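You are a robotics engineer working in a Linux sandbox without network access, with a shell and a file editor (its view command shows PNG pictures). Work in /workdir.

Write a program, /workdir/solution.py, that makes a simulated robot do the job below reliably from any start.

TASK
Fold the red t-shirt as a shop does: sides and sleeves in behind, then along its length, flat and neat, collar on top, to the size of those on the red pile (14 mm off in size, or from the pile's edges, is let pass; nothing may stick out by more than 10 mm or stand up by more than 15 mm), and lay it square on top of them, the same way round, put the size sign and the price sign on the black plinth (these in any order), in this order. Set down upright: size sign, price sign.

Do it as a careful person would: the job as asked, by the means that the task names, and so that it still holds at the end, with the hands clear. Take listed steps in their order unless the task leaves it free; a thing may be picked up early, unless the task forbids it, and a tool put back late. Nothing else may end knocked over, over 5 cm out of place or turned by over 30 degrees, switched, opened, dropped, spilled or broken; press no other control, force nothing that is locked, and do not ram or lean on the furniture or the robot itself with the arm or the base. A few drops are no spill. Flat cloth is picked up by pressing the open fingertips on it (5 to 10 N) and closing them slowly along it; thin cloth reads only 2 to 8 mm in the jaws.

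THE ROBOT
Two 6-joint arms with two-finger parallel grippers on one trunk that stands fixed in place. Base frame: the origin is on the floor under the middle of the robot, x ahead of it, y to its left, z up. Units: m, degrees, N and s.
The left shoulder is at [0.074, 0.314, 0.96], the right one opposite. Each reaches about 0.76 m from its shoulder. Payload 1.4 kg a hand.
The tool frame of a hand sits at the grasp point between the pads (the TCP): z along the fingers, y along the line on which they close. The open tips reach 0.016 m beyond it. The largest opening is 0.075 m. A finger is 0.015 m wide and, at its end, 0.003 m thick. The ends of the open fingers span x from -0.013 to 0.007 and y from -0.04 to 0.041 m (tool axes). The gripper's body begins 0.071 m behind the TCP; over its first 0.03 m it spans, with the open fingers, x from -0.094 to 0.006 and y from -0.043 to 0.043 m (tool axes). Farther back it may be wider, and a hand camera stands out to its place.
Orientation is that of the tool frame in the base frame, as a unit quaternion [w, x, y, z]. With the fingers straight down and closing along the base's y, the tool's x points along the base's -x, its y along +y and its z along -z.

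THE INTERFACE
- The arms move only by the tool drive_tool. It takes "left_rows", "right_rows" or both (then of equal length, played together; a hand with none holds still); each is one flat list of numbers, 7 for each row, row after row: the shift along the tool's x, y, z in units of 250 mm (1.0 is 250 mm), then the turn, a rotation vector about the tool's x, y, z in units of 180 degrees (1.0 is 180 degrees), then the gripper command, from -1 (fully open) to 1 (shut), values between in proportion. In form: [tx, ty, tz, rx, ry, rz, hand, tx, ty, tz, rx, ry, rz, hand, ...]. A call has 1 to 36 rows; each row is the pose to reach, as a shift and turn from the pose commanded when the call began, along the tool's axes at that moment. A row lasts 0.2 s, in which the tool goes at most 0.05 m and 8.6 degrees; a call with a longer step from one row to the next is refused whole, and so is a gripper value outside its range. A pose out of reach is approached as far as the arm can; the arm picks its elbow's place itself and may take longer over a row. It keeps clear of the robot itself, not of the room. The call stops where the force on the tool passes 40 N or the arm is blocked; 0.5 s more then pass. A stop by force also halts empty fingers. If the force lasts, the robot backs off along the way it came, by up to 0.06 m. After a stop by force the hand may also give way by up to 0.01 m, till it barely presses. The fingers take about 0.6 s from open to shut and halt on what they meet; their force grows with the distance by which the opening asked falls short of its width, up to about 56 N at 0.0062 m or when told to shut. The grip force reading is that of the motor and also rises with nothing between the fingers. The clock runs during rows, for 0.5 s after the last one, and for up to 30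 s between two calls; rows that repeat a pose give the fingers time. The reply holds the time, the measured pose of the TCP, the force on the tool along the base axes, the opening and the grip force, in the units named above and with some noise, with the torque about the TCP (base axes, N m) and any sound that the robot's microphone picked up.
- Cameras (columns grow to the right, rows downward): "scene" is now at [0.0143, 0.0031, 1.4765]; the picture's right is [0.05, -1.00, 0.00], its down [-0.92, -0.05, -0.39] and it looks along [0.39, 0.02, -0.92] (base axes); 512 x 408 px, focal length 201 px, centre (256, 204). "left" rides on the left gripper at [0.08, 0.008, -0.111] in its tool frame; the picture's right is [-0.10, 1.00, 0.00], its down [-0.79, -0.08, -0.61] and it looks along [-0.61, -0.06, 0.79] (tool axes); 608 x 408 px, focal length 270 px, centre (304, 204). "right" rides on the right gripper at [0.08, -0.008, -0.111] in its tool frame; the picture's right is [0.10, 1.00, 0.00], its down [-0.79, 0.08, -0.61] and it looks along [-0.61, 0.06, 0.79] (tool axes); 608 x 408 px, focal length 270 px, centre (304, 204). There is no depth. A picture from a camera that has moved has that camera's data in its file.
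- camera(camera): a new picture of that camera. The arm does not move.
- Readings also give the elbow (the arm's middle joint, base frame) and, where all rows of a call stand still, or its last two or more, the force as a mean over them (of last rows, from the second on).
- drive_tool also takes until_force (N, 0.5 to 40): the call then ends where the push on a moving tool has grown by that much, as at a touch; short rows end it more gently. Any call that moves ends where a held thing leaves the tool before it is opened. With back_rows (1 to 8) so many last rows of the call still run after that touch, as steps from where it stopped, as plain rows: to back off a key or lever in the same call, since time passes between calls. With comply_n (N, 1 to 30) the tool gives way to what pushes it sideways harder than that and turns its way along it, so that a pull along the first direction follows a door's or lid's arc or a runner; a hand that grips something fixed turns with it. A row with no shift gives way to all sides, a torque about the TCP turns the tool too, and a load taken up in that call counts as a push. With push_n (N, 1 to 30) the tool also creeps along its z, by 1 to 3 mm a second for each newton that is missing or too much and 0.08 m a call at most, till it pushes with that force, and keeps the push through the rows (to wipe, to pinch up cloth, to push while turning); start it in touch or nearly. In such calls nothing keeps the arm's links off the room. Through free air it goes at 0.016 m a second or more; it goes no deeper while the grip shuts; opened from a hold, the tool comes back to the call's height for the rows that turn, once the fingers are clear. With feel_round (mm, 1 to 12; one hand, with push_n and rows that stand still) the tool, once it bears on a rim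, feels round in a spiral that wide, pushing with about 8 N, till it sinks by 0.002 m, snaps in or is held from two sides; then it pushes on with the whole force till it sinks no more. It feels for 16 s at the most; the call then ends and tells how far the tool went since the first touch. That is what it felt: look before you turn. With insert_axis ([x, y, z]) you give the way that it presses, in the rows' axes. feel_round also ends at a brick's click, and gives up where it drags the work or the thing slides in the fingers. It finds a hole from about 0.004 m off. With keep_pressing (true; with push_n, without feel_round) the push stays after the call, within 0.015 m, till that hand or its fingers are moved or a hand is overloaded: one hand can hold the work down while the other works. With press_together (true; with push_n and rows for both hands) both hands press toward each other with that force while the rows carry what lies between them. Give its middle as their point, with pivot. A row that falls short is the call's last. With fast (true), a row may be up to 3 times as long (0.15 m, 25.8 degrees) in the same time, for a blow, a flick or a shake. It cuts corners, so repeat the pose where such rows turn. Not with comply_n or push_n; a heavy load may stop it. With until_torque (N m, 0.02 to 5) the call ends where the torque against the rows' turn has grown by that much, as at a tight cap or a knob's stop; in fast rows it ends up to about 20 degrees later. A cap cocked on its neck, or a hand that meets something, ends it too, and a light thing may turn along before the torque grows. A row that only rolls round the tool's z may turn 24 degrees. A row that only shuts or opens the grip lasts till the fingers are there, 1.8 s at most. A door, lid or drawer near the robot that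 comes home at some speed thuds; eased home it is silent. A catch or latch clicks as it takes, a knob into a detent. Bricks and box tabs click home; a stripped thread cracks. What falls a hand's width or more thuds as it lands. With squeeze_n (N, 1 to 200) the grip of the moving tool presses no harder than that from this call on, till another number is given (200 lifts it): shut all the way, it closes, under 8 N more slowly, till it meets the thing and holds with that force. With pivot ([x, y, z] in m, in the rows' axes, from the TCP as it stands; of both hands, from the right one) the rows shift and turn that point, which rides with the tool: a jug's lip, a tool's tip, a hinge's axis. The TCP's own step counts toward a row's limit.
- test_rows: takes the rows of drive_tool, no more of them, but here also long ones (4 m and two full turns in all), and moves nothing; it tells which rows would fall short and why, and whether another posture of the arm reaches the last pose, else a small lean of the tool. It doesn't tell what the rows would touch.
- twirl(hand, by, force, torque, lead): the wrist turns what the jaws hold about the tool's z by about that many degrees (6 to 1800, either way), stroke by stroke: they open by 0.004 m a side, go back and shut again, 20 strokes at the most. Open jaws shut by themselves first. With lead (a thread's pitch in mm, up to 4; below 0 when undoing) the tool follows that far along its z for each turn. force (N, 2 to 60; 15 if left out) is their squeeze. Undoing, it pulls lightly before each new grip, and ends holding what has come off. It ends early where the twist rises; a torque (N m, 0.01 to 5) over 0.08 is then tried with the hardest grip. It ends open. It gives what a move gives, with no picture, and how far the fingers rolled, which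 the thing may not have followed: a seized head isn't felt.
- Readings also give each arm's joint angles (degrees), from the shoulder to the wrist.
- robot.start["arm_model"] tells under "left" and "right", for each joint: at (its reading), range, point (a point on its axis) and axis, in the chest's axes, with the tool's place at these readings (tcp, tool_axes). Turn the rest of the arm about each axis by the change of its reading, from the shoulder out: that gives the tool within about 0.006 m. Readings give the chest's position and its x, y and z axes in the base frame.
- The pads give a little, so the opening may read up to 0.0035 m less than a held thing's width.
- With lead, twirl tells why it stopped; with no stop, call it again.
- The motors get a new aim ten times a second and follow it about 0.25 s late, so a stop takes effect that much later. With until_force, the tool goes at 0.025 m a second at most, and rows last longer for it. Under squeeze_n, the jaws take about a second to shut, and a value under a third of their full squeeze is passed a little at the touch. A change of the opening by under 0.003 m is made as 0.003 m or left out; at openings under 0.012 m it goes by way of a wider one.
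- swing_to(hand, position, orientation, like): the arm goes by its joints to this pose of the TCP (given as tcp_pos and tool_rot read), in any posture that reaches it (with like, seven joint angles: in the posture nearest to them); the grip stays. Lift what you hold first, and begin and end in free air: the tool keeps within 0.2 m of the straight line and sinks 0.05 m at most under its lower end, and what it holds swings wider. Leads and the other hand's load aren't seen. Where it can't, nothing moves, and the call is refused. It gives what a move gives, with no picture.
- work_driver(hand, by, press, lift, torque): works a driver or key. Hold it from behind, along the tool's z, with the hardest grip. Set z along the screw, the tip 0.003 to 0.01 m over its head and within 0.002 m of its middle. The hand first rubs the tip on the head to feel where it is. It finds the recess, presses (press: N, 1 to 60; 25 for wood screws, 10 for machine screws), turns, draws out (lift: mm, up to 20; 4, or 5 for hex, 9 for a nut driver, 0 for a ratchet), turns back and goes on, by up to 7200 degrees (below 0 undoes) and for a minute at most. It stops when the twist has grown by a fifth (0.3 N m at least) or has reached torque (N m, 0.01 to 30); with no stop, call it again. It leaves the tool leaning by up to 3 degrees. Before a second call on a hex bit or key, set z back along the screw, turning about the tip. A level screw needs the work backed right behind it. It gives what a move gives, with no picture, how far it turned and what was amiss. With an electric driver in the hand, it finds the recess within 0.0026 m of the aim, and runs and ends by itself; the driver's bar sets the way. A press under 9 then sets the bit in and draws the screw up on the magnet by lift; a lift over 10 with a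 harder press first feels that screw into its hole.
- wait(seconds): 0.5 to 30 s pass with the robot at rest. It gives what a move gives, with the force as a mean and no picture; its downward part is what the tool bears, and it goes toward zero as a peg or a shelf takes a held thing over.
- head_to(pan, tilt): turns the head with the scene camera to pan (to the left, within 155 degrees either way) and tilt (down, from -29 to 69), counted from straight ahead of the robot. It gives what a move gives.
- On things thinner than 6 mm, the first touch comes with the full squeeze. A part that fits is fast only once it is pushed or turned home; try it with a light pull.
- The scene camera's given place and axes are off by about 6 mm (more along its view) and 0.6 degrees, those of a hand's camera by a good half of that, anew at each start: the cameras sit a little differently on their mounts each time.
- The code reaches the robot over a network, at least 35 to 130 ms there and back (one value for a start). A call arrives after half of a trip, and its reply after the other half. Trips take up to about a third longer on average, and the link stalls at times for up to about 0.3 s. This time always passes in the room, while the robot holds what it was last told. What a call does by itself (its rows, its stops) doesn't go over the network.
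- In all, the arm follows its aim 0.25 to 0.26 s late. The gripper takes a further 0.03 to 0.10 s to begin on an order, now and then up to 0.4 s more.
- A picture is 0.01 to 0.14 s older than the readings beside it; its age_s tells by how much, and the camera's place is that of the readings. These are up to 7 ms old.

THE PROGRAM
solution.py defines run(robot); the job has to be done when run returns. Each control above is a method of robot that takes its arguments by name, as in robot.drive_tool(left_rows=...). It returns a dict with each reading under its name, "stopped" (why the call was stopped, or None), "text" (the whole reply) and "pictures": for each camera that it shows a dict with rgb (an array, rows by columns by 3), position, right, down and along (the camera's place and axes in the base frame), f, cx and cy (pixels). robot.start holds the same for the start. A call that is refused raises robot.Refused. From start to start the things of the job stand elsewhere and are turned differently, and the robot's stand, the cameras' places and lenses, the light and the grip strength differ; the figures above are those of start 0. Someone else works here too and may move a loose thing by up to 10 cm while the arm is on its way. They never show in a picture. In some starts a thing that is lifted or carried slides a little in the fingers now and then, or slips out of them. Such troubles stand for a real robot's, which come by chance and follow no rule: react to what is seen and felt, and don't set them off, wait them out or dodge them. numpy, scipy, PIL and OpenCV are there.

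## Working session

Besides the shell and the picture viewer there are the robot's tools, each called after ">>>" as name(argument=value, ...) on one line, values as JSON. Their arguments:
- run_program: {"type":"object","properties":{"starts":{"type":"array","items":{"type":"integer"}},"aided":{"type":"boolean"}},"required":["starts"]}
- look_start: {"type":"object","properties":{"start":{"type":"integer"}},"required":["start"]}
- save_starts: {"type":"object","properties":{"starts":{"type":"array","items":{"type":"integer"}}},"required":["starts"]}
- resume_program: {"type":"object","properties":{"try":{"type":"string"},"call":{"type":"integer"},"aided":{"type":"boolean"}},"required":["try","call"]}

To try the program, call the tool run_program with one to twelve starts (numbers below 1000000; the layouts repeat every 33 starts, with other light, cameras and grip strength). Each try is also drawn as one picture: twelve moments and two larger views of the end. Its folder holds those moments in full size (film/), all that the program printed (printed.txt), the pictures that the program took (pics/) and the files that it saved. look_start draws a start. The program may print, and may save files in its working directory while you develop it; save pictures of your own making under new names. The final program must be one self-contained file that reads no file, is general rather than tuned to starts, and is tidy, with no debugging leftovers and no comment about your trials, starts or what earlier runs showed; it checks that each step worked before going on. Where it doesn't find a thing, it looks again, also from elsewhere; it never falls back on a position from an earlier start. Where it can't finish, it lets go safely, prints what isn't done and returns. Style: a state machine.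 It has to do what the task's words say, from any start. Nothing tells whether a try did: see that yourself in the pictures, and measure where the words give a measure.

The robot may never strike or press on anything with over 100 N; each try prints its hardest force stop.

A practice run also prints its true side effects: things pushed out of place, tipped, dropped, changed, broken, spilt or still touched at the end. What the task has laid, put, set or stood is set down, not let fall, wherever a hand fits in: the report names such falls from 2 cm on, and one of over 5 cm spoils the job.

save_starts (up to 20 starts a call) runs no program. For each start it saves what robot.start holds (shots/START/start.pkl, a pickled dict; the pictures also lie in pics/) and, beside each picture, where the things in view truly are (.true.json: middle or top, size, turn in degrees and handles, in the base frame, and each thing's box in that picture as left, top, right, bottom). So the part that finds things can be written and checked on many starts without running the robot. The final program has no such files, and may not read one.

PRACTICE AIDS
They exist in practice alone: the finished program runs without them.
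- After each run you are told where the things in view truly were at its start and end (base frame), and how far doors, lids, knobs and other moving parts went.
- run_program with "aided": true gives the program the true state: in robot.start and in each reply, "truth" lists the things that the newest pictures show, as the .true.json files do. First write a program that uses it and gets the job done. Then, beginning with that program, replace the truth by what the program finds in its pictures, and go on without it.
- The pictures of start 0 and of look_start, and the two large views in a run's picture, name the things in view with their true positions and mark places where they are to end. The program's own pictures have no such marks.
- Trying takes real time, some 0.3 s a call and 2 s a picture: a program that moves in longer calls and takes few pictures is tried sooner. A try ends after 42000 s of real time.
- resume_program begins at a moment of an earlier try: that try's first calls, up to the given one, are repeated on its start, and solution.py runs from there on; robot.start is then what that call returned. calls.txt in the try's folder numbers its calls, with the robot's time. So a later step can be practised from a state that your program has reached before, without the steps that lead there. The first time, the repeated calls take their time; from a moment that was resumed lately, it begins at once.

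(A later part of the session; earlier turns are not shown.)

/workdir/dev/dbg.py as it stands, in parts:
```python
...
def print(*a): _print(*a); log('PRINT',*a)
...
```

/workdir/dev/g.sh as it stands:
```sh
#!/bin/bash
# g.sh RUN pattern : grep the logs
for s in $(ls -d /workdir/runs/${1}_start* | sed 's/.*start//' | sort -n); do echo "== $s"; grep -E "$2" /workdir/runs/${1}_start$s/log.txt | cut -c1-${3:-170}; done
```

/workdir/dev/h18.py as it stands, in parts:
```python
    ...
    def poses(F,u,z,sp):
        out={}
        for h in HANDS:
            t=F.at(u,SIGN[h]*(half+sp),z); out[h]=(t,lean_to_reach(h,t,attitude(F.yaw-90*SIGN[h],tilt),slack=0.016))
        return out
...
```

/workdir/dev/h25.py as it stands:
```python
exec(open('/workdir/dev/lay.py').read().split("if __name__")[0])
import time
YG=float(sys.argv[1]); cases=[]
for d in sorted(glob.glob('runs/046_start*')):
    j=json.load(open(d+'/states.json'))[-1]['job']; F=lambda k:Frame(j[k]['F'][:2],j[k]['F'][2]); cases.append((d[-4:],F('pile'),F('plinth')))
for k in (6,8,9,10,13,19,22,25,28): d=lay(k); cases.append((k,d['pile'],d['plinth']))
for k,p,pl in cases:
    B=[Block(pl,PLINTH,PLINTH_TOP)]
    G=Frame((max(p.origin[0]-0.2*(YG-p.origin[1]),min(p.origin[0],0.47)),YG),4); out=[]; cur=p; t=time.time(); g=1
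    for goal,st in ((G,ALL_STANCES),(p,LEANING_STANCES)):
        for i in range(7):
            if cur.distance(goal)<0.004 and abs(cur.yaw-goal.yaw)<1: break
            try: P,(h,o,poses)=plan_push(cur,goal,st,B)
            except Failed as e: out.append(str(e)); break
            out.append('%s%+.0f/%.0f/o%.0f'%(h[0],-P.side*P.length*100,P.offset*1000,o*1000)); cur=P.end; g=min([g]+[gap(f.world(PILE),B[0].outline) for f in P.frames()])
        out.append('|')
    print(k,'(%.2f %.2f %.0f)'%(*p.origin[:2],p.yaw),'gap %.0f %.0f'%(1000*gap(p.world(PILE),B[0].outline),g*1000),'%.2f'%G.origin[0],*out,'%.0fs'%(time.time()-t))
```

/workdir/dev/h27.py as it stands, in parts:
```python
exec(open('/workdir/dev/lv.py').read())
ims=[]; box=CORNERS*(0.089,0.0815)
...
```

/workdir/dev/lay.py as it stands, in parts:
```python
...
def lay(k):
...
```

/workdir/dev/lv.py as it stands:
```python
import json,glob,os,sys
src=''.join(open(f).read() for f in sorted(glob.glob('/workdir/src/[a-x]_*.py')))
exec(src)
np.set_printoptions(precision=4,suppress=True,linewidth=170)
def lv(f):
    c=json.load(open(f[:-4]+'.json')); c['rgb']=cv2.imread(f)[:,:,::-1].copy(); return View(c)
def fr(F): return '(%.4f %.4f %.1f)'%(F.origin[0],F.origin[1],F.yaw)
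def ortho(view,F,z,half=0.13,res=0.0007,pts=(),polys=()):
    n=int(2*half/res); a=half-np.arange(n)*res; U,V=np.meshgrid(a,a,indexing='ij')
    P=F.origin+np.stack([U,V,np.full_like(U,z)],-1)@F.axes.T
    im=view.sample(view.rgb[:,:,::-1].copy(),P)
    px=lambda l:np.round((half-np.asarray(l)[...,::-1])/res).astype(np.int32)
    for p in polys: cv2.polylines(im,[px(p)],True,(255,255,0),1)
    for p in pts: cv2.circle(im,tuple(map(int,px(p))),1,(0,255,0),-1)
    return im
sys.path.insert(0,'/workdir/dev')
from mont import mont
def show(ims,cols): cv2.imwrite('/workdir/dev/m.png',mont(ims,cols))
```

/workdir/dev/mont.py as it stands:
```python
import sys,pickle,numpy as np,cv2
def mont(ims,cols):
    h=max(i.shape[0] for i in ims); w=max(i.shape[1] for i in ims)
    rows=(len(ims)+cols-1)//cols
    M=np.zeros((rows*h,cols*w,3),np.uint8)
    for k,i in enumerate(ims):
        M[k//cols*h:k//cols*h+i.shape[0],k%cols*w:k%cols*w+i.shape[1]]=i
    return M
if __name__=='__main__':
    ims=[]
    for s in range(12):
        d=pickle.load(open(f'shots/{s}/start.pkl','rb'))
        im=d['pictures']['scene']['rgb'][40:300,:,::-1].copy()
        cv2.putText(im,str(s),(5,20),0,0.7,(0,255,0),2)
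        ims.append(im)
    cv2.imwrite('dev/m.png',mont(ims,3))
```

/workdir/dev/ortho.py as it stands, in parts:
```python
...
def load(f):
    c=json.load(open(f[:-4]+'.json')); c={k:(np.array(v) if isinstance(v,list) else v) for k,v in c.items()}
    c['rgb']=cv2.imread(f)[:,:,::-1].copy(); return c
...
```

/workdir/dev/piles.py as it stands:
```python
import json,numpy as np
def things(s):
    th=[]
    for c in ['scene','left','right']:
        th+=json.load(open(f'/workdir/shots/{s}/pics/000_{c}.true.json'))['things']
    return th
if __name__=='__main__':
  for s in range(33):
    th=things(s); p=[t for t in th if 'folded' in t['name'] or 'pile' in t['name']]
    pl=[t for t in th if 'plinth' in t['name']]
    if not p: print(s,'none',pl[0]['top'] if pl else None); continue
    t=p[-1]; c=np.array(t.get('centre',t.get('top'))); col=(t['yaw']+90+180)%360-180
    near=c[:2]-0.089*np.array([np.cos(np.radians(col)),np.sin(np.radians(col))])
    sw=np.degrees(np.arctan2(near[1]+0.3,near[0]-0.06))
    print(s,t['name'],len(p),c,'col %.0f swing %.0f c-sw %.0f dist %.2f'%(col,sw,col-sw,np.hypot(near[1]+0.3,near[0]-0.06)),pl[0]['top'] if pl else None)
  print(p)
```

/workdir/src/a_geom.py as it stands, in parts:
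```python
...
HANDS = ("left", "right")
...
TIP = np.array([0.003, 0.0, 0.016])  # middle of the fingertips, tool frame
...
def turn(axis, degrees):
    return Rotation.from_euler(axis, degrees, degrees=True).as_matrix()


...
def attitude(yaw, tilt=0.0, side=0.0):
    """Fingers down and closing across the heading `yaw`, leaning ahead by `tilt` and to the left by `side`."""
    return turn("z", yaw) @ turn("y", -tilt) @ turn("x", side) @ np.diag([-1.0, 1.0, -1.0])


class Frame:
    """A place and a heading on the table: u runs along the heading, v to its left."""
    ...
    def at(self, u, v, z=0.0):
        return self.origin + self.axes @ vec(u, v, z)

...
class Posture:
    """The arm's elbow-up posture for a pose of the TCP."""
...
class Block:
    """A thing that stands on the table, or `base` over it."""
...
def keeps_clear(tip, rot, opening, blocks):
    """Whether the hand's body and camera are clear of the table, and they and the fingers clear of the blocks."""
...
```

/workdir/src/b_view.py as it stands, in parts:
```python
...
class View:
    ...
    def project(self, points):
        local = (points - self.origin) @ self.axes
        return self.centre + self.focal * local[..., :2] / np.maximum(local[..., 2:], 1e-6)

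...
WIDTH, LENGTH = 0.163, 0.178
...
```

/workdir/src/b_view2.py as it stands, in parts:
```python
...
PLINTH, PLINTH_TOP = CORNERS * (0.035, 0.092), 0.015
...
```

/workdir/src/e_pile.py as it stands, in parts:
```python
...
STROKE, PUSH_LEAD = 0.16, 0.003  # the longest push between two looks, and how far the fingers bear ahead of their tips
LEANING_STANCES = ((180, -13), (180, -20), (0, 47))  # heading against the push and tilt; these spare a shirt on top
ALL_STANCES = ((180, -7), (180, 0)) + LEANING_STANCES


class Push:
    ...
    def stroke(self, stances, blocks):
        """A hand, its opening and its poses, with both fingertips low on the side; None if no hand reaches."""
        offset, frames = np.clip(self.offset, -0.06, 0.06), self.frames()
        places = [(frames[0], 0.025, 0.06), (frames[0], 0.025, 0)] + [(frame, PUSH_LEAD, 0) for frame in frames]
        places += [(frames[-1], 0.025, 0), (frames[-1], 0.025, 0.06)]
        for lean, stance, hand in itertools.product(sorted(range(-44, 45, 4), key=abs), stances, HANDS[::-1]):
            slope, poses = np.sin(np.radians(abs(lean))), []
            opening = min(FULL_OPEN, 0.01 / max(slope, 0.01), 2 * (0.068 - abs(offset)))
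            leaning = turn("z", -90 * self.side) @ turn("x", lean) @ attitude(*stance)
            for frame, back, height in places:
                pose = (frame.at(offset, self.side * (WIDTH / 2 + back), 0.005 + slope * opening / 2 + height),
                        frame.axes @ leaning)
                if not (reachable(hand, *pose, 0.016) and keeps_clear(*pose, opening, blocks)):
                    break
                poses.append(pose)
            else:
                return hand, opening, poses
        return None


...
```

```bash
cd /workdir; cat > dev/h28.py <<'E'
exec(open('/workdir/dev/lay.py').read().split("if __name__")[0])
d=lay(19); p=d['pile']; B=[Block(d['plinth'],PLINTH,PLINTH_TOP)]
for offset in (-0.06,-0.04,-0.02):
  print('offset',offset)
  for stance in ((180,-7),(180,0),(180,5),(180,10),(180,15),(0,-5),(0,0),(0,10),(0,20),(0,30),(0,47)):
    row=[]
    for lean in range(-60,61,10):
        side=-1; R=p.axes@turn("z",-90*side)@turn("x",lean)@attitude(*stance)
        tip=p.at(offset,side*(WIDTH/2+0.025),0.01); P=Posture('right',tip-R@TIP,R)
        lim=np.abs(P.joints)<=(140,112,168,84,75,113)
        row.append('%4.0f%s'%(P.slack*1000,''.join(str(i) for i in range(6) if not lim[i]).ljust(2)+('' if keeps_clear(tip,R,0.02,B) else 'x').ljust(1)))
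    print(stance,*row)
E
python3 dev/h28.py
```

```text
offset -0.06
(180, -7)  -46  x  -52     -60     -71     -85    -102    -1203   -1413   -1623   -1853   -2083   -2323   -2553 x
(180, 0)   -8  x  -17     -27     -40     -55     -73     -93    -1153   -1383   -1633   -1883   -2133   -2373 x
(180, 5)   17  x    7      -4     -18     -34     -53     -74     -97    -1213   -1463   -1723   -1983   -2243 x
(180, 10)   40  x   30      18       4     -13     -33     -54     -78    -103    -1283   -1553   -1823   -2093 x
(180, 15)   61  x   52      40      25       8     -12     -35     -59     -84    -1103   -1373   -1653   -1933 x
(0, -5)  1085 x   985     855     705     515     305      65    -195    -4535   -7335  -10035  -12835  -15435x
(0, 0)   865 x   765     645     495     315     115    -125    -3735   -6435   -9135  -11835  -14535  -17135x
(0, 10)   335 x   275     195      65    -105    -3035   -5135   -7535  -10035  -12635  -15235  -17735  -20135x
(0, 20)  -2735x  -2635   -3135   -4035   -5435   -7135   -9135  -11235  -13535  -15935  -18335  -20635  -22835x
(0, 30)  -8335x  -7935   -8035   -8735   -9835  -11235  -12935  -14935  -16935  -19135  -21235  -23335  -25335x
(0, 47) -16235x -15735x -15735x -16135x -16835x -17935x -19135x -20635x -22235x -23835x -25535x -27135x -28735x
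offset -0.04
(180, -7)  -48  x  -55     -65     -77     -92    -110    -1293   -1513   -1733   -1973   -2213   -2453   -2673 x
(180, 0)  -11  x  -20     -32     -46     -63     -82    -103    -1263   -1503   -1753   -2013   -2263   -2513 x
(180, 5)   14  x    3      -9     -24     -42     -62     -84    -108    -1333   -1593   -1853   -2123   -2383 x
(180, 10)   36  x   26      13      -3     -21     -42     -65     -89    -115    -1423   -1693   -1963   -2243 x
(180, 15)   57  x   47      34      18      -1     -22     -45     -70     -97    -1243   -1523   -1803   -2083 x
(0, -5)  1035 x   935 x   795     625     425     205     -55    -315    -5935   -8735  -11535  -14335  -16935x
(0, 0)   835 x   725     595     425     235      15    -235    -4935   -7735  -10435  -13235  -15935  -18535x
(0, 10)   325 x   245     145     -15    -185    -3935   -6235   -8635  -11235  -13935  -16535  -19135  -21535x
(0, 20)  -285 x  -295    -3535   -4635   -6135   -7935  -10035  -12335  -14735  -17235  -19635  -22035  -24235x
(0, 30)  -8635x  -8235   -8535   -9335  -10535  -12035  -13935  -15935  -18035  -20235  -22435  -24635  -26635x
(0, 47) -16635x -16235x -16335x -16735x -17535x -18635x -20035x -21535x -23235x -24935x -26635x -28335x -29935x
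offset -0.02
(180, -7)  -50  x  -59     -70     -84    -100    -118    -1393   -1613   -1853   -2093   -2343   -2583   -2813 x
(180, 0)  -14  x  -24     -37     -53     -71     -91    -113    -1373   -1623   -1883   -2143   -2403   -2653 x
(180, 5)   10  x   -1     -15     -31     -50     -71     -94    -119    -1453   -1723   -1993   -2263   -2523 x
(180, 10)   32  x   21       7     -10     -29     -51     -75    -101    -127    -1553   -1833   -2113   -2383 x
(180, 15)   52  x   42      28      11      -9     -32     -56     -82    -110    -1383   -1663   -1953   -2233 x
(0, -5)   985 x   875     725     545     325      95    -175    -445    -7235  -10135  -13035  -15835  -18535x
(0, 0)   795 x   675     525     345     145    -105    -355    -6235   -9035  -11835  -14735  -17435  -20035x
(0, 10)   305 x   215      85     -85    -275    -4835   -7235   -9835  -12535  -15235  -17935  -20535  -22935x
(0, 20)  -295 x  -325    -405    -5335   -6935   -8935  -11035  -13435  -15935  -18435  -20935  -23335  -2553 x
(0, 30)  -8835x  -8635   -9035   -9935  -11235  -12935  -14835  -16935  -19235  -21435  -23735  -25835  -2793 x
(0, 47) -17135x -16835x -16935x -17435x -18335x -19535x -20935x -22535x -24235x -26035x -27835x -29535x -31135x
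```

```bash
cd /workdir; ls -la old; for i in 17 18 19 20 21 22 23; do echo "--- e$i"; head -c 900 dev/e$i.py; done
```

```text
total 24
drwxr-xr-x  4 agent agent 4096 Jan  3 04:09 .
drwxr-xr-x 10 agent agent 4096 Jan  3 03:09 ..
-rw-r--r--  1 agent agent 6325 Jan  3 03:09 dbg_045.py
drwxr-xr-x  2 agent agent 4096 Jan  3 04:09 src046
drwxr-xr-x  2 agent agent 4096 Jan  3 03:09 src_045
--- e17
def run(robot):
    k=counter()
    arms=resumed(robot,'013_start229')
    try:
        pk=Frame((0.4563,0.0344),-3.0)
        if k==0:
            measure(arms,pk,'before')
            goal=Frame((0.43,0.03),pk.yaw+193)
            drag(arms,'left',[pk,goal],-125-pk.yaw,0.008,0.03,0.15); arms.park('left')
        pk=find_block(arms.look('scene'),PACKAGE,0.022,Frame((0.43,0.03),180)); log('pk',fr(pk))
        if k==0: measure(arms,pk,'spun')
        pk=turn_over(arms,pk,**[dict(),dict()][k])
        measure(arms,pk,'flipped')
    except Exception as e:
        import traceback; log(traceback.format_exc())
--- e18
SV=[dict(mode='back',back=0.022),dict(mode='before',first=(-0.005,0.02)),dict(mode='after',first=(-0.015,0.02)),dict(mode='back',back=0.035,taper=0.008)]
M2=[(0.2,dict()),(0.2,dict(top=0.16,run=0.21,curve=1.5))]
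def run(robot):
    k=number()//33-12
    arms,shirt=calibrate(robot)
    try:
        for hand,sw in (('left',0.013),('right',0.016)):
            shirt=side2(arms,shirt,hand,0.078,sweep=sw,**SV[k%4]); arms.park(hand); profile(arms,shirt,hand+'done')
        strip=find_strip(arms,shirt); strip_view(arms,strip)
        if k<8:
            at,f=M2[k//4]
            pk=fold_hem(arms,strip,at)
            goal=Frame((0.43,0.02),pk.yaw+197)
            drag(arms,'left',[pk,goal],-125-pk.yaw,0.008,0.03,0.15); arms.park('left')
            pk=find_block(arms.look('scene'),PACKAGE,0.022,Frame(goal.origin,180)); log('pk',fr(pk))
            measure(arms,pk,'spun')
            pk=flip3(ar--- e19
def run(robot):
    k=number()//33-24
    arms,shirt=calibrate(robot)
    try:
        du,dv=[(-0.012,0.022),(0.0,0.018)][k//3%2]
        strip=fold_sides(arms,shirt,s=[0.45,0.65,0.82][k%3],du=du,dv=dv,arc=[0.5,0.8][k//6],watch=k in(3,4,5,10))
        strip_view(arms,strip)
        a=strip.moved(0.07,0); b=Frame((0.265+0.07,0.01),0)
        drag(arms,'left',[a,b],-90,-0.003,0.02,0.08); arms.park('left')
        strip=find_strip(arms,b.moved(-0.07,0))
        pk=shoulder_fold(arms,strip,top=0.075,m=0.176)
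        measure(arms,pk,'final')
    except Exception as e:
        import traceback; log(traceback.format_exc())
--- e20
def run(robot):
    n=number()
    try:
        if n==724:
            arms=resumed(robot,'031_start724'); pile=Frame((0.531,-0.300),-5.3)
            pk=Frame((0.355,0.02),178)
            watch(arms,'left',vec(0.45,-0.05,TABLE),-70,0.3,0.12,35)
            u_turn(arms,pk,pile)
            measure(arms,pile,'final',PILE_TOP,'right')
        else:
            arms=resumed(robot,'032_start%d'%n)
            strip={856:Frame((0.2703,0.0169),1.8),889:Frame((0.2724,0.0185),1.2),988:Frame((0.2719,0.0116),3.3)}[n]
            pk=shoulder_fold2(arms,strip); measure(arms,pk,'final')
    except Exception as e:
        import traceback; log(traceback.format_exc())
--- e21
def run(robot):
    n=number(); k=counter()
    try:
        arms=resumed(robot,'032_start%d'%n)
        strip={856:Frame((0.2703,0.0169),1.8),889:Frame((0.2724,0.0185),1.2),988:Frame((0.2719,0.0116),3.3)}[n]
        strip=find_strip2(arms,strip)
        goal=Frame((0.29+0.354,0.0),180)
        turn_strip(arms,strip,goal,opening=[0.04,0.06][k%2])
        strip=find_strip2(arms,goal)
        overhead(arms,'left',strip.at(0.18,0),0.33); snap(arms,'left','top'); arms.park('left')
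        pk=shoulder_fold3(arms,strip); measure(arms,pk,'final')
    except Exception as e:
        import traceback; log(traceback.format_exc())
--- e22
def run(robot):
    n=number(); k=counter()
    try:
        arms=resumed(robot,'032_start%d'%n)
        pk=find_package(arms,Frame((0.506,-0.003),0)); pile=find_block(arms.look('scene'),FOLDED,PILE_TOP,Frame((0.53,-0.3),0)); log('pile',fr(pile))
        goals=[pile.moved(0,0.24)]
        if k==0: goals=[Frame((0.6,-0.03),-22)]+goals
        for goal in goals:
            press_drag(arms,{'right':(0,0,0)},[pk,goal],FULL_OPEN,depth=0.001,above=0.035); arms.park('right'); pk=find_package(arms,goal,'dragged')
        watch(arms,'left',vec(0.53,-0.15,TABLE),-55,0.17,0.07,45)
        slide2(arms,pk,pile,lift=[0.075,0.1][k%2]); arms.rise(['left'],0.12); arms.park('left')
        judge(arms,pile)
    except Exception as e:
        import traceback; log(traceback.format_exc())
--- e23
def setup(job):
    def fin(j):
        if not getattr(j,'judged',0): j.judged=1; measure(j.arms,j.pile,'final',z=0.045,dist=0.3)
    BEFORE['place_signs']=fin
    BEFORE['line_up']=lambda j: measure(j.arms,j.shirt,'pk')
```

```bash
cd /workdir; python3 - <<'E'
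import re
p='src/e_pile.py'; s=open(p).read()
s=s.replace('''LEANING_STANCES = ((180, -13), (180, -20), (0, 47))  # heading against the push and tilt; these spare a shirt on top
ALL_STANCES = ((180, -7), (180, 0)) + LEANING_STANCES
''','''
# Stances of the pushing hand, the best first: its heading against the push and its tilt.
LOADED_STANCES = ((180, -13), (180, -20), (0, 47), (180, -7), (180, 0), (180, 6), (180, 12))
BARE_STANCES = ((180, -7), (180, -13), (180, 0), (180, -20), (0, 47), (180, 6), (180, 12))
''')
s=s.replace('''        for lean, stance, hand in itertools.product(sorted(range(-44, 45, 4), key=abs), stances, HANDS[::-1]):
''','''        choices = itertools.product(range(-52, 53, 4), stances, HANDS[::-1])
        for lean, stance, hand in sorted(choices, key=lambda choice: abs(choice[0]) + 8 * stances.index(choice[1])):
''')
open(p,'w').write(s)
p='dev/h25.py'; s=open(p).read()
s=s.replace('ALL_STANCES','BARE_STANCES').replace('LEANING_STANCES','LOADED_STANCES').replace("'%s%+.0f/%.0f/o%.0f'%(h[0],-P.side*P.length*100,P.offset*1000,o*1000)","'%s%+.0f/%.0f/o%.0f/t%.0f'%(h[0],-P.side*P.length*100,P.offset*1000,o*1000,np.degrees(np.arcsin(P.side*(P.start.axes.T@poses[2][1])[1,2])))")
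open(p,'w').write(s)
E
python3 dev/h25.py -0.12
```

```text
2013 (0.57 -0.28 -14) gap 23 18 0.53 r+16/35/o67/t-7 | r-8/-20/o25/t-13 r-8/14/o19/t-13 | 0s
2017 (0.57 -0.27 10) gap 82 74 0.54 r+15/2/o36/t-7 | r-15/-10/o21/t-13 | 0s
2021 (0.55 -0.53 -19) gap 33 25 0.47 r+12/10/o14/t-7 r+12/10/o14/t-7 r+10/-2/o25/t-7 r+10/-2/o75/t-7 | r-8/-20/o48/t-13 r-12/8/o75/t-13 r-12/8/o75/t-13 r-12/8/o36/t-13 | 0s
2024 (0.57 -0.28 4) gap 79 56 0.54 r+8/11/o48/t-7 r+8/11/o75/t-7 | r-8/-11/o21/t-13 r-8/-11/o36/t-13 | 0s
2025 (0.45 -0.32 8) gap 24 24 0.45 r+10/-10/o75/t-7 r+10/-10/o75/t-7 | r-10/7/o48/t-13 r-10/7/o75/t-13 | 0s
2026 (0.63 -0.39 3) gap 101 74 0.57 r+14/11/o16/t-7 r+14/11/o29/t-7 | r-14/-11/o17/t-13 r-14/-11/o29/t-13 | 0s
2031 (0.51 -0.45 19) gap 19 16 0.47 r+5/-30/o19/t-7 r+14/-1/o36/t-7 r+14/-1/o75/t-7 | r-11/-10/o48/t-13 r-8/-20/o75/t-13 r-14/3/o75/t-13 | 1s
2032 (0.55 -0.46 34) gap 13 0 0.48 r+12/-40/o16/t12 r+3/-20/o29/t-7 r+5/-0/o36/t-7 r+15/-8/o72/t-7 | r-16/-30/o48/t-13 r-12/-0/o36/t-13 r-3/-40/o56/t-13 r-3/-40/o48/t-13 r-5/20/o75/t-13 r+3/31/o13/t12 | 5s
2036 (0.45 -0.47 -28) gap 29 29 0.45 r+8/20/o72/t-7 r+14/6/o75/t-7 r+14/6/o75/t-7 | r-11/-0/o48/t-13 r-12/-3/o75/t-13 r-12/-3/o75/t-13 | 0s
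2039 (0.44 -0.46 -33) gap 39 39 0.44 r+8/30/o72/t-7 r+14/2/o75/t-7 r+14/2/o75/t-7 | r-11/-0/o72/t-13 r-12/-4/o75/t-13 r-12/-4/o75/t-13 | 0s
2040 (0.52 -0.28 -17) gap 71 57 0.49 r+8/39/o58/t-7 r+8/39/o58/t-7 | r-8/-20/o36/t-13 r-8/14/o25/t-13 | 0s
2045 (0.50 -0.24 12) gap 53 47 0.48 r+12/-1/o75/t-7 | r-12/-11/o36/t-13 | 0s
6 (0.59 -0.40 6) gap 137 118 0.53 r+14/8/o19/t-7 r+14/8/o72/t-7 | r-14/-10/o21/t-13 r-14/-10/o72/t-13 | 0s
8 (0.58 -0.53 -20) gap 23 21 0.50 r+12/10/o13/t-7 r+8/10/o13/t-7 r+12/8/o16/t-7 r+12/8/o72/t-7 | r-8/-20/o36/t-13 r-12/7/o75/t-13 r-12/7/o48/t-13 r-12/7/o25/t-13 | 1s
9 (0.57 -0.38 14) gap 61 55 0.51 r+13/-0/o19/t-7 r+13/-0/o75/t-7 | r-13/-7/o25/t-13 r-13/-7/o75/t-13 | 0s
10 (0.57 -0.40 -24) gap 111 111 0.52 r+8/30/o17/t-7 r+11/12/o19/t-7 r+11/12/o72/t-7 | r-16/-10/o25/t-13 r-13/18/o19/t-13 | 0s
13 (0.56 -0.50 0) gap 15 15 0.48 r+11/-20/o19/t-7 r+8/-0/o17/t-7 r+8/-0/o17/t-7 r+5/10/o29/t-7 r+8/-11/o48/t-7 | r-16/-40/o56/t-13 r-12/27/o75/t-13 r-12/27/o75/t-13 | 2s
19 (0.57 -0.46 31) gap 10 2 0.50 r+12/-40/o16/t12 r+8/-0/o21/t-7 r+15/-6/o48/t-7 | r-16/-30/o36/t-13 r-12/-0/o29/t-13 r-3/-40/o48/t-13 r-3/-30/o29/t-20 r-3/10/o48/t-20 r+3/-20/o17/t12 r-3/10/o36/t-13 | 3s
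22 (0.41 -0.48 -5) gap 17 17 0.41 r+12/3/o75/t-7 r+12/3/o75/t-7 r+12/3/o75/t-7 | r-12/2/o75/t-13 r-12/2/o75/t-13 r-12/2/o75/t-13 | 0s
25 (0.50 -0.39 27) gap 41 32 0.47 r+14/-20/o21/t-7 r+14/-20/o75/t-7 | r-14/5/o36/t-13 r-14/5/o75/t-13 | 0s
28 (0.60 -0.45 -5) gap 102 83 0.54 r+8/20/o13/t0 r+13/-7/o14/t0 r+13/-7/o48/t-7 | r-12/-10/o21/t-13 r-11/2/o72/t-13 r-11/2/o36/t-13 | 0s
```

```bash
cd /workdir; dev/g.sh 046 'PRINT|MOVE' 130 | head -90
```

```text
== 2013
  MOVE left heading 0 tilt 0 (0.4006 0.2553 -18.1) -> (0.4200 0.3300 0.0) 5
  MOVE left heading 0 tilt 0 (0.4191 0.3332 0.2) -> (0.3900 0.0000 0.0) 19
  MOVE right heading 0 tilt 0 (0.3897 0.0006 0.4) -> (0.4100 -0.3830 -90.0) 21
PRINT place_signs: the size sign is not in view, or not upright
PRINT place_signs: the size sign is not in view, or not upright
PRINT place_signs: the size sign is not in view, or not upright
PRINT place_signs: the size sign is not in view, or not upright
PRINT Not done: putting the signs on the plinth
== 2017
  MOVE left heading 0 tilt 0 (0.4079 0.2551 -20.6) -> (0.4200 0.3300 0.0) 5
PRINT line_up: no folded red t-shirt in view
  MOVE left heading 0 tilt 0 (0.4212 0.3325 -1.1) -> (0.3600 0.0000 0.0) 19
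  MOVE right heading 0 tilt 0 (0.3658 0.0021 0.5) -> (0.3600 -0.3730 -90.0) 21
    log('  MOVE',grip.hand,'heading',grip.heading,'tilt',grip.tilt,fr(sign.frame),'->',fr(goal.frame),len(route)); return _ms(arms
PRINT place_signs: the fingers did not catch the sign
  MOVE right heading 0 tilt 5 (0.4432 -0.0041 0.3) -> (0.3600 -0.3730 -90.0) 21
PRINT place_signs: the size sign is not in view, or not upright
PRINT place_signs: the size sign is not in view, or not upright
PRINT place_signs: the size sign is not in view, or not upright
PRINT Not done: putting the signs on the plinth
== 2021
  MOVE left heading 0 tilt 0 (0.4282 0.2678 79.5) -> (0.4200 0.3000 0.0) 15
    log('  MOVE',grip.hand,'heading',grip.heading,'tilt',grip.tilt,fr(sign.frame),'->',fr(goal.frame),len(route)); return _ms(arms
PRINT clear_room: the fingers did not catch the sign
  MOVE left heading 0 tilt 0 (0.4692 0.1167 -11.3) -> (0.5100 0.3000 0.0) 11
  MOVE left heading 0 tilt 0 (0.5107 0.3007 0.6) -> (0.3900 0.0000 0.0) 19
  MOVE right heading 0 tilt 0 (0.3903 -0.0006 0.3) -> (0.4000 -0.4880 -90.0) 27
  MOVE left heading 0 tilt 0 (0.3837 0.3134 84.7) -> (0.3900 0.0000 0.0) 17
  MOVE right heading 0 tilt 0 (0.3872 -0.0001 0.2) -> (0.4023 -0.4021 -93.0) 23
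PRINT place_signs: the black plinth is not in view
PRINT place_signs: the size sign is not in view, or not upright
PRINT place_signs: the size sign is not in view, or not upright
PRINT place_signs: the black plinth is not in view
PRINT Not done: putting the signs on the plinth
== 2024
  MOVE left heading 0 tilt 0 (0.4696 0.3850 73.0) -> (0.3650 0.0000 0.0) 21
  MOVE right heading 0 tilt 0 (0.3445 -0.0736 1.9) -> (0.3650 -0.3380 -90.0) 17
PRINT place_signs: the size sign is not in view, or not upright
  MOVE left heading 0 tilt 10 (0.5444 0.4539 -15.1) -> (0.3650 0.0000 0.0) 27
  MOVE right heading 0 tilt 0 (0.3684 -0.0008 0.5) -> (0.3650 -0.3330 -90.0) 19
PRINT place_signs: the right hand has no way to move the sign
PRINT place_signs: the left hand has no way to move the sign
PRINT place_signs: the right hand has no way to move the sign
PRINT Not done: putting the signs on the plinth
== 2025
PRINT line_up: no folded red t-shirt in view
PRINT line_up: no folded red t-shirt in view
PRINT line_up: no folded red t-shirt in view
PRINT line_up: no folded red t-shirt in view
PRINT Not done: laying it on the pile, putting the signs on the plinth
== 2026
  MOVE left heading 0 tilt 0 (0.3673 0.2491 6.4) -> (0.3900 0.3000 0.0) 5
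  MOVE left heading 0 tilt 0 (0.4309 0.1690 -62.0) -> (0.5100 0.3000 0.0) 13
  MOVE left heading 0 tilt 0 (0.5100 0.3013 -0.5) -> (0.3900 0.0000 0.0) 19
  MOVE right heading 0 tilt 0 (0.3892 0.0006 -0.2) -> (0.4050 -0.4380 -90.0) 23
  MOVE left heading 0 tilt 0 (0.3812 0.3508 -1.9) -> (0.3900 0.0000 0.0) 19
  MOVE right heading 0 tilt 0 (0.3905 0.0009 0.1) -> (0.4050 -0.3470 -90.0) 19
PRINT place_signs: the black plinth is not in view
PRINT place_signs: the black plinth is not in view
PRINT place_signs: the black plinth is not in view
PRINT place_signs: the black plinth is not in view
PRINT Not done: putting the signs on the plinth
== 2031
  MOVE left heading 0 tilt 0 (0.3548 0.2231 2.0) -> (0.4800 0.3000 0.0) 11
PRINT line_up: no folded red t-shirt in view
PRINT line_up: no folded red t-shirt in view
PRINT line_up: no folded red t-shirt in view
PRINT line_up: no folded red t-shirt in view
PRINT Not done: laying it on the pile, putting the signs on the plinth
== 2032
  MOVE left heading 0 tilt 0 (0.3830 0.1987 65.5) -> (0.3900 0.4200 0.0) 13
PRINT clear_room: the size sign is not in view, or not upright
PRINT line_up: the hand was stopped while sliding the t-shirt
  MOVE left heading 0 tilt 10 (0.5421 0.4062 -14.0) -> (0.3900 0.0000 0.0) 23
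PRINT place_signs: the size sign is not in view, or not upright
  MOVE right heading 0 tilt 0 (0.3895 -0.0000 0.8) -> (0.4000 -0.4880 -90.0) 27
  MOVE left heading 0 tilt 0 (0.3899 0.4203 0.1) -> (0.3900 0.0000 0.0) 23
  MOVE right heading 0 tilt 0 (0.3881 0.0012 1.0) -> (0.4000 -0.3970 -90.0) 21
PRINT place_signs: the black plinth is not in view
PRINT place_signs: the black plinth is not in view
PRINT place_signs: the black plinth is not in view
PRINT Not done: putting the signs on the plinth
== 2036
  MOVE left heading 0 tilt 0 (0.2813 0.2697 48.3) -> (0.3000 0.3000 0.0) 11
    log('  MOVE',grip.hand,'heading',grip.heading,'tilt',grip.tilt,fr(sign.frame),'->',fr(goal.frame),len(route)); return _ms(arms
PRINT clear_room: the fingers did not catch the sign
  MOVE left heading 0 tilt 0 (0.2557 0.1943 49.8) -> (0.3000 0.3000 0.0) 11
  MOVE left heading 0 tilt 0 (0.2996 0.3003 -0.3) -> (0.2800 0.0000 0.0) 17
  MOVE right heading 0 tilt 0 (0.2829 0.0036 0.7) -> (0.2800 -0.4780 -90.0) 27
```

```bash
cd /workdir; awk '/MOVE right heading 0 tilt 0 \(0.3445/{f=1} f{print; n++} n>22{exit}' runs/046_start2024/log.txt | cut -c1-230; ls runs/046_start2024/ | tr '\n' ' '
```

```text
  MOVE right heading 0 tilt 0 (0.3445 -0.0736 1.9) -> (0.3650 -0.3380 -90.0) 17
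  #189 t=367.1 r n=2 tip=[345.1 -74.3  54.3] d=[ 0. -1.  1.] z=[ 0.01  0.01 -1.  ] F=[2.2, 1.6, 0.4] w=56.0 gf=0.0 wall=1673   
  #190 t=368.5 r n=4 tip=[345.3 -74.2  14. ] d=[ 1. -1.  1.] z=[ 0.01  0.   -1.  ] F=[2.4, 1.8, 0.2] w=56.0 gf=0.0 wall=1674   
  #191 t=371.7 r n=6 tip=[344.8 -74.   12.9] d=[ 0. -0. -0.] z=[ 0.  0. -1.] F=[-0.2, 0.0, -0.7] w=25.2 gf=30.8 wall=1677 {'squeeze_n': 30}  
  #192 t=372.5 r n=1 tip=[344.5 -74.3  20.3] d=[-0. -1. -2.] z=[-0. -0. -1.] F=[0.3, -0.5, -1.8] w=25.2 gf=31.2 wall=1678   
  #193 t=376.3 r n=16 tip=[ 365.1 -336.7   38.9] d=[0. 1. 0.] z=[-0. -0. -1.] F=[3.6, -1.9, -2.2] w=25.2 gf=30.7 wall=1682   
  #194 t=377.3 r n=2 tip=[ 365.9 -338.5   27.2] d=[ 1. -1.  1.] z=[-0. -0. -1.] F=[0.1, -1.0, 2.1] w=25.2 gf=30.9 wall=1683   
  #195 t=379.1 r n=4 tip=[ 365.9 -338.6   26.9] d=[ 1. -1.  0.] z=[-0. -0. -1.] F=[-0.7, 0.0, -0.1] w=55.6 gf=0.1 wall=1685 {'squeeze_n': 200}  
  #196 t=380.9 r n=6 tip=[ 363.1 -337.3   94.7] d=[-2.  1.  0.] z=[ 0. -0. -1.] F=[0.0, 0.1, -1.9] w=55.6 gf=0.0 wall=1686   
  #197 t=383.5 r n=10 tip=[ 185.4 -576.3  234.8] d=[-3.  2.  1.] z=[ 0.02 -0.06 -1.  ] F=[1.3, -1.5, -0.1] w=55.6 gf=0.0 wall=1688   
  TRUE place_signs shirt [0.553, -0.285, 0.792] top 0.815 own [[0.629, -0.243, 0.79], [0.636, -0.303, 0.79]] neck [0.634, -0.291, 0.791]
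  TRUE place_signs size sign [0.362, -0.338, 0.776] -90.0 0
  TRUE place_signs price sign [0.544, 0.45, 0.761] 165.0 0
  TRUE place_signs T [0.574, -0.295, 0.77] -82.0 0
  TRUE place_signs B [0.569, -0.274, 0.75] -88.0 0
STATE place_signs call 197 t 383.5 shirt (0.5572 -0.0538 3.5) pile (0.5673 -0.2774 3.6)
  pic v33_place_signs_s
  pic v34_place_signs_s
  pic v35_place_signs_s
  pic v36_place_signs_s
Traceback (most recent call last):
  File "solution.py", line 1478, in _locate
    b=_ls(self,view,name); t=TRUTH.get(name); log('  sign',name,fr(b.frame),b.base,t and (((b.frame.origin-t['centre'])[:2]*1000).round(),round(wrap(b.frame.yaw-t['yaw'],180)))); return b
calls.txt film film.png log.txt pics printed.txt solution.py states.json v01_survey_s.json v01_survey_s.png v02_survey_s.json v02_survey_s.png v03_survey_s.json v03_survey_s.png v04_survey_s.json v04_survey_s.png v05_survey_s.json v05_survey_s.png v06_clear_room_s.json v06_clear_room_s.png v07_clear_room_s.json v07_clear_room_s.png v08_centre_shirt_s.json v08_centre_shirt_s.png v09_centre_shirt_s.json v09_centre_shirt_s.png v10_fold_hem_corner_s.json v10_fold_hem_corner_s.png v11_fold_side_s.json v11_fold_side_s.png v12_fold_hem_corner_s.json v12_fold_hem_corner_s.png v13_fold_side_s.json v13_fold_side_s.png v14_turn_round_s.json v14_turn_round_s.png v15_fold_length_s.json v15_fold_length_s.png v16_pktop_r.json v16_pktop_r.png v17_pkside_r.json v17_pkside_r.png v18_line_up_s.json v18_line_up_s.png v19_line_up_s.json v19_line_up_s.png v20_line_up_s.json v20_line_up_s.png v21_stack_s.json v21_stack_s.png v22_finaltop_r.json v22_finaltop_r.png v23_finalside_r.json v23_finalside_r.png v24_place_signs_s.json v24_place_signs_s.png v25_place_signs_s.json v25_place_signs_s.png v26_place_signs_s.json v26_place_signs_s.png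 v27_place_signs_l.json v27_place_signs_l.png v28_place_signs_s.json v28_place_signs_s.png v29_place_signs_s.json v29_place_signs_s.png v30_place_signs_s.json v30_place_signs_s.png v31_place_signs_r.json v31_place_signs_r.png v32_place_signs_r.json v32_place_signs_r.png v33_place_signs_s.json v33_place_signs_s.png v34_place_signs_s.json v34_place_signs_s.png v35_place_signs_s.json v35_place_signs_s.png v36_place_signs_s.json v36_place_signs_s.png v37_place_signs_s.json v37_place_signs_s.png v38_place_signs_s.json v38_place_signs_s.png v39_place_signs_s.json v39_place_signs_s.png v40_place_signs_l.json v40_place_signs_l.png v41_place_signs_s.json v41_place_signs_s.png v42_place_signs_s.json v42_place_signs_s.png v43_place_signs_s.json v43_place_signs_s.png v44_place_signs_r.json v44_place_signs_r.png v45_place_signs_s.json v45_place_signs_s.png v46_place_signs_s.json v46_place_signs_s.png v47_place_signs_s.json v47_place_signs_s.png v48_place_signs_s.json v48_place_signs_s.png v49_place_signs_s.json v49_place_signs_s.png v50_place_signs_s.json v50_place_signs_s.png v51_place_signs_s.json v51_place_signs_s.png v52_place_signs_s.json v52_place_signs_s.png v53_place_signs_s.json v53_place_signs_s.png v54_place_signs_s.json v54_place_signs_s.png 
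```

```bash
cd /workdir; cat dev/lv.py dev/v.py; cat > dev/h29.py <<'E'
exec(open('/workdir/dev/lv.py').read())
ims=[]
for d in sorted(glob.glob('runs/046_start*')):
    j=json.load(open(d+'/states.json'))[-1]['job']; pl=Frame(j['plinth']['F'][:2],j['plinth']['F'][2])
    fs=sorted(glob.glob(d+'/v*place_signs_s.png'))
    if not fs: continue
    for f in fs[-3:-2]:
        v=lv(f[:-4]); c=v.project(pl.at(0,0,0.03)).astype(int); im=v.rgb[c[1]-35:c[1]+35,c[0]-50:c[0]+50]
        im=cv2.resize(im,None,fx=3.5,fy=3.5,interpolation=cv2.INTER_CUBIC); cv2.putText(im,d[-4:],(2,15),0,0.5,(0,0,255),1); ims.append(im)
while len(ims)%4: ims.append(ims[0]*0)
cv2.imwrite('dev/m.png',np.vstack([np.hstack(ims[i:i+4]) for i in range(0,len(ims),4)])[:,:,::-1])
E
python3 dev/h29.py
```

```text
import json,glob,os,sys
src=''.join(open(f).read() for f in sorted(glob.glob('/workdir/src/[a-x]_*.py')))
exec(src)
np.set_printoptions(precision=4,suppress=True,linewidth=170)
def lv(f):
    c=json.load(open(f[:-4]+'.json')); c['rgb']=cv2.imread(f)[:,:,::-1].copy(); return View(c)
def fr(F): return '(%.4f %.4f %.1f)'%(F.origin[0],F.origin[1],F.yaw)
def ortho(view,F,z,half=0.13,res=0.0007,pts=(),polys=()):
    n=int(2*half/res); a=half-np.arange(n)*res; U,V=np.meshgrid(a,a,indexing='ij')
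    P=F.origin+np.stack([U,V,np.full_like(U,z)],-1)@F.axes.T
    im=view.sample(view.rgb[:,:,::-1].copy(),P)
    px=lambda l:np.round((half-np.asarray(l)[...,::-1])/res).astype(np.int32)
    for p in polys: cv2.polylines(im,[px(p)],True,(255,255,0),1)
    for p in pts: cv2.circle(im,tuple(map(int,px(p))),1,(0,255,0),-1)
    return im
sys.path.insert(0,'/workdir/dev')
from mont import mont
def show(ims,cols): cv2.imwrite('/workdir/dev/m.png',mont(ims,cols))
import sys,cv2,numpy as np,glob
sys.path.insert(0,'/workdir/dev')
from mont import mont
# usage: v.py cols scale file[:x0,y0,x1,y1] ...
cols=int(sys.argv[1]);sc=float(sys.argv[2]);ims=[]
for a in sys.argv[3:]:
    f,*c=a.split(':')
    for g in sorted(glob.glob(f)):
        im=cv2.imread(g)
        if c:
            x0,y0,x1,y1=map(int,c[0].split(','));im=im[y0:y1,x0:x1]
        s=float(c[1]) if len(c)>1 else sc
        im=cv2.resize(im,None,fx=s,fy=s,interpolation=cv2.INTER_CUBIC if s>1 else cv2.INTER_AREA)
        cv2.putText(im,(g.split('/')[1].split('start')[-1]+' ' if g.startswith('runs') else '')+g.split('/')[-1][:-4],(3,14),0,0.5,(0,255,0),1)
        ims.append(im)
cv2.imwrite('/workdir/dev/m.png',mont(ims,cols))Traceback (most recent call last):
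  File "/workdir/dev/h29.py", line 8, in <module>
    v=lv(f[:-4]); c=v.project(pl.at(0,0,0.03)).astype(int); im=v.rgb[c[1]-35:c[1]+35,c[0]-50:c[0]+50]
  File "<string>", line 6, in lv
FileNotFoundError: [Errno 2] No such file or directory: 'runs/046_start2013/v48_place_sig.json'
```

```bash
cd /workdir; sed -i 's/lv(f\[:-4\])/lv(f)/' dev/h29.py; python3 dev/h29.py
```

```text
(no output)
```

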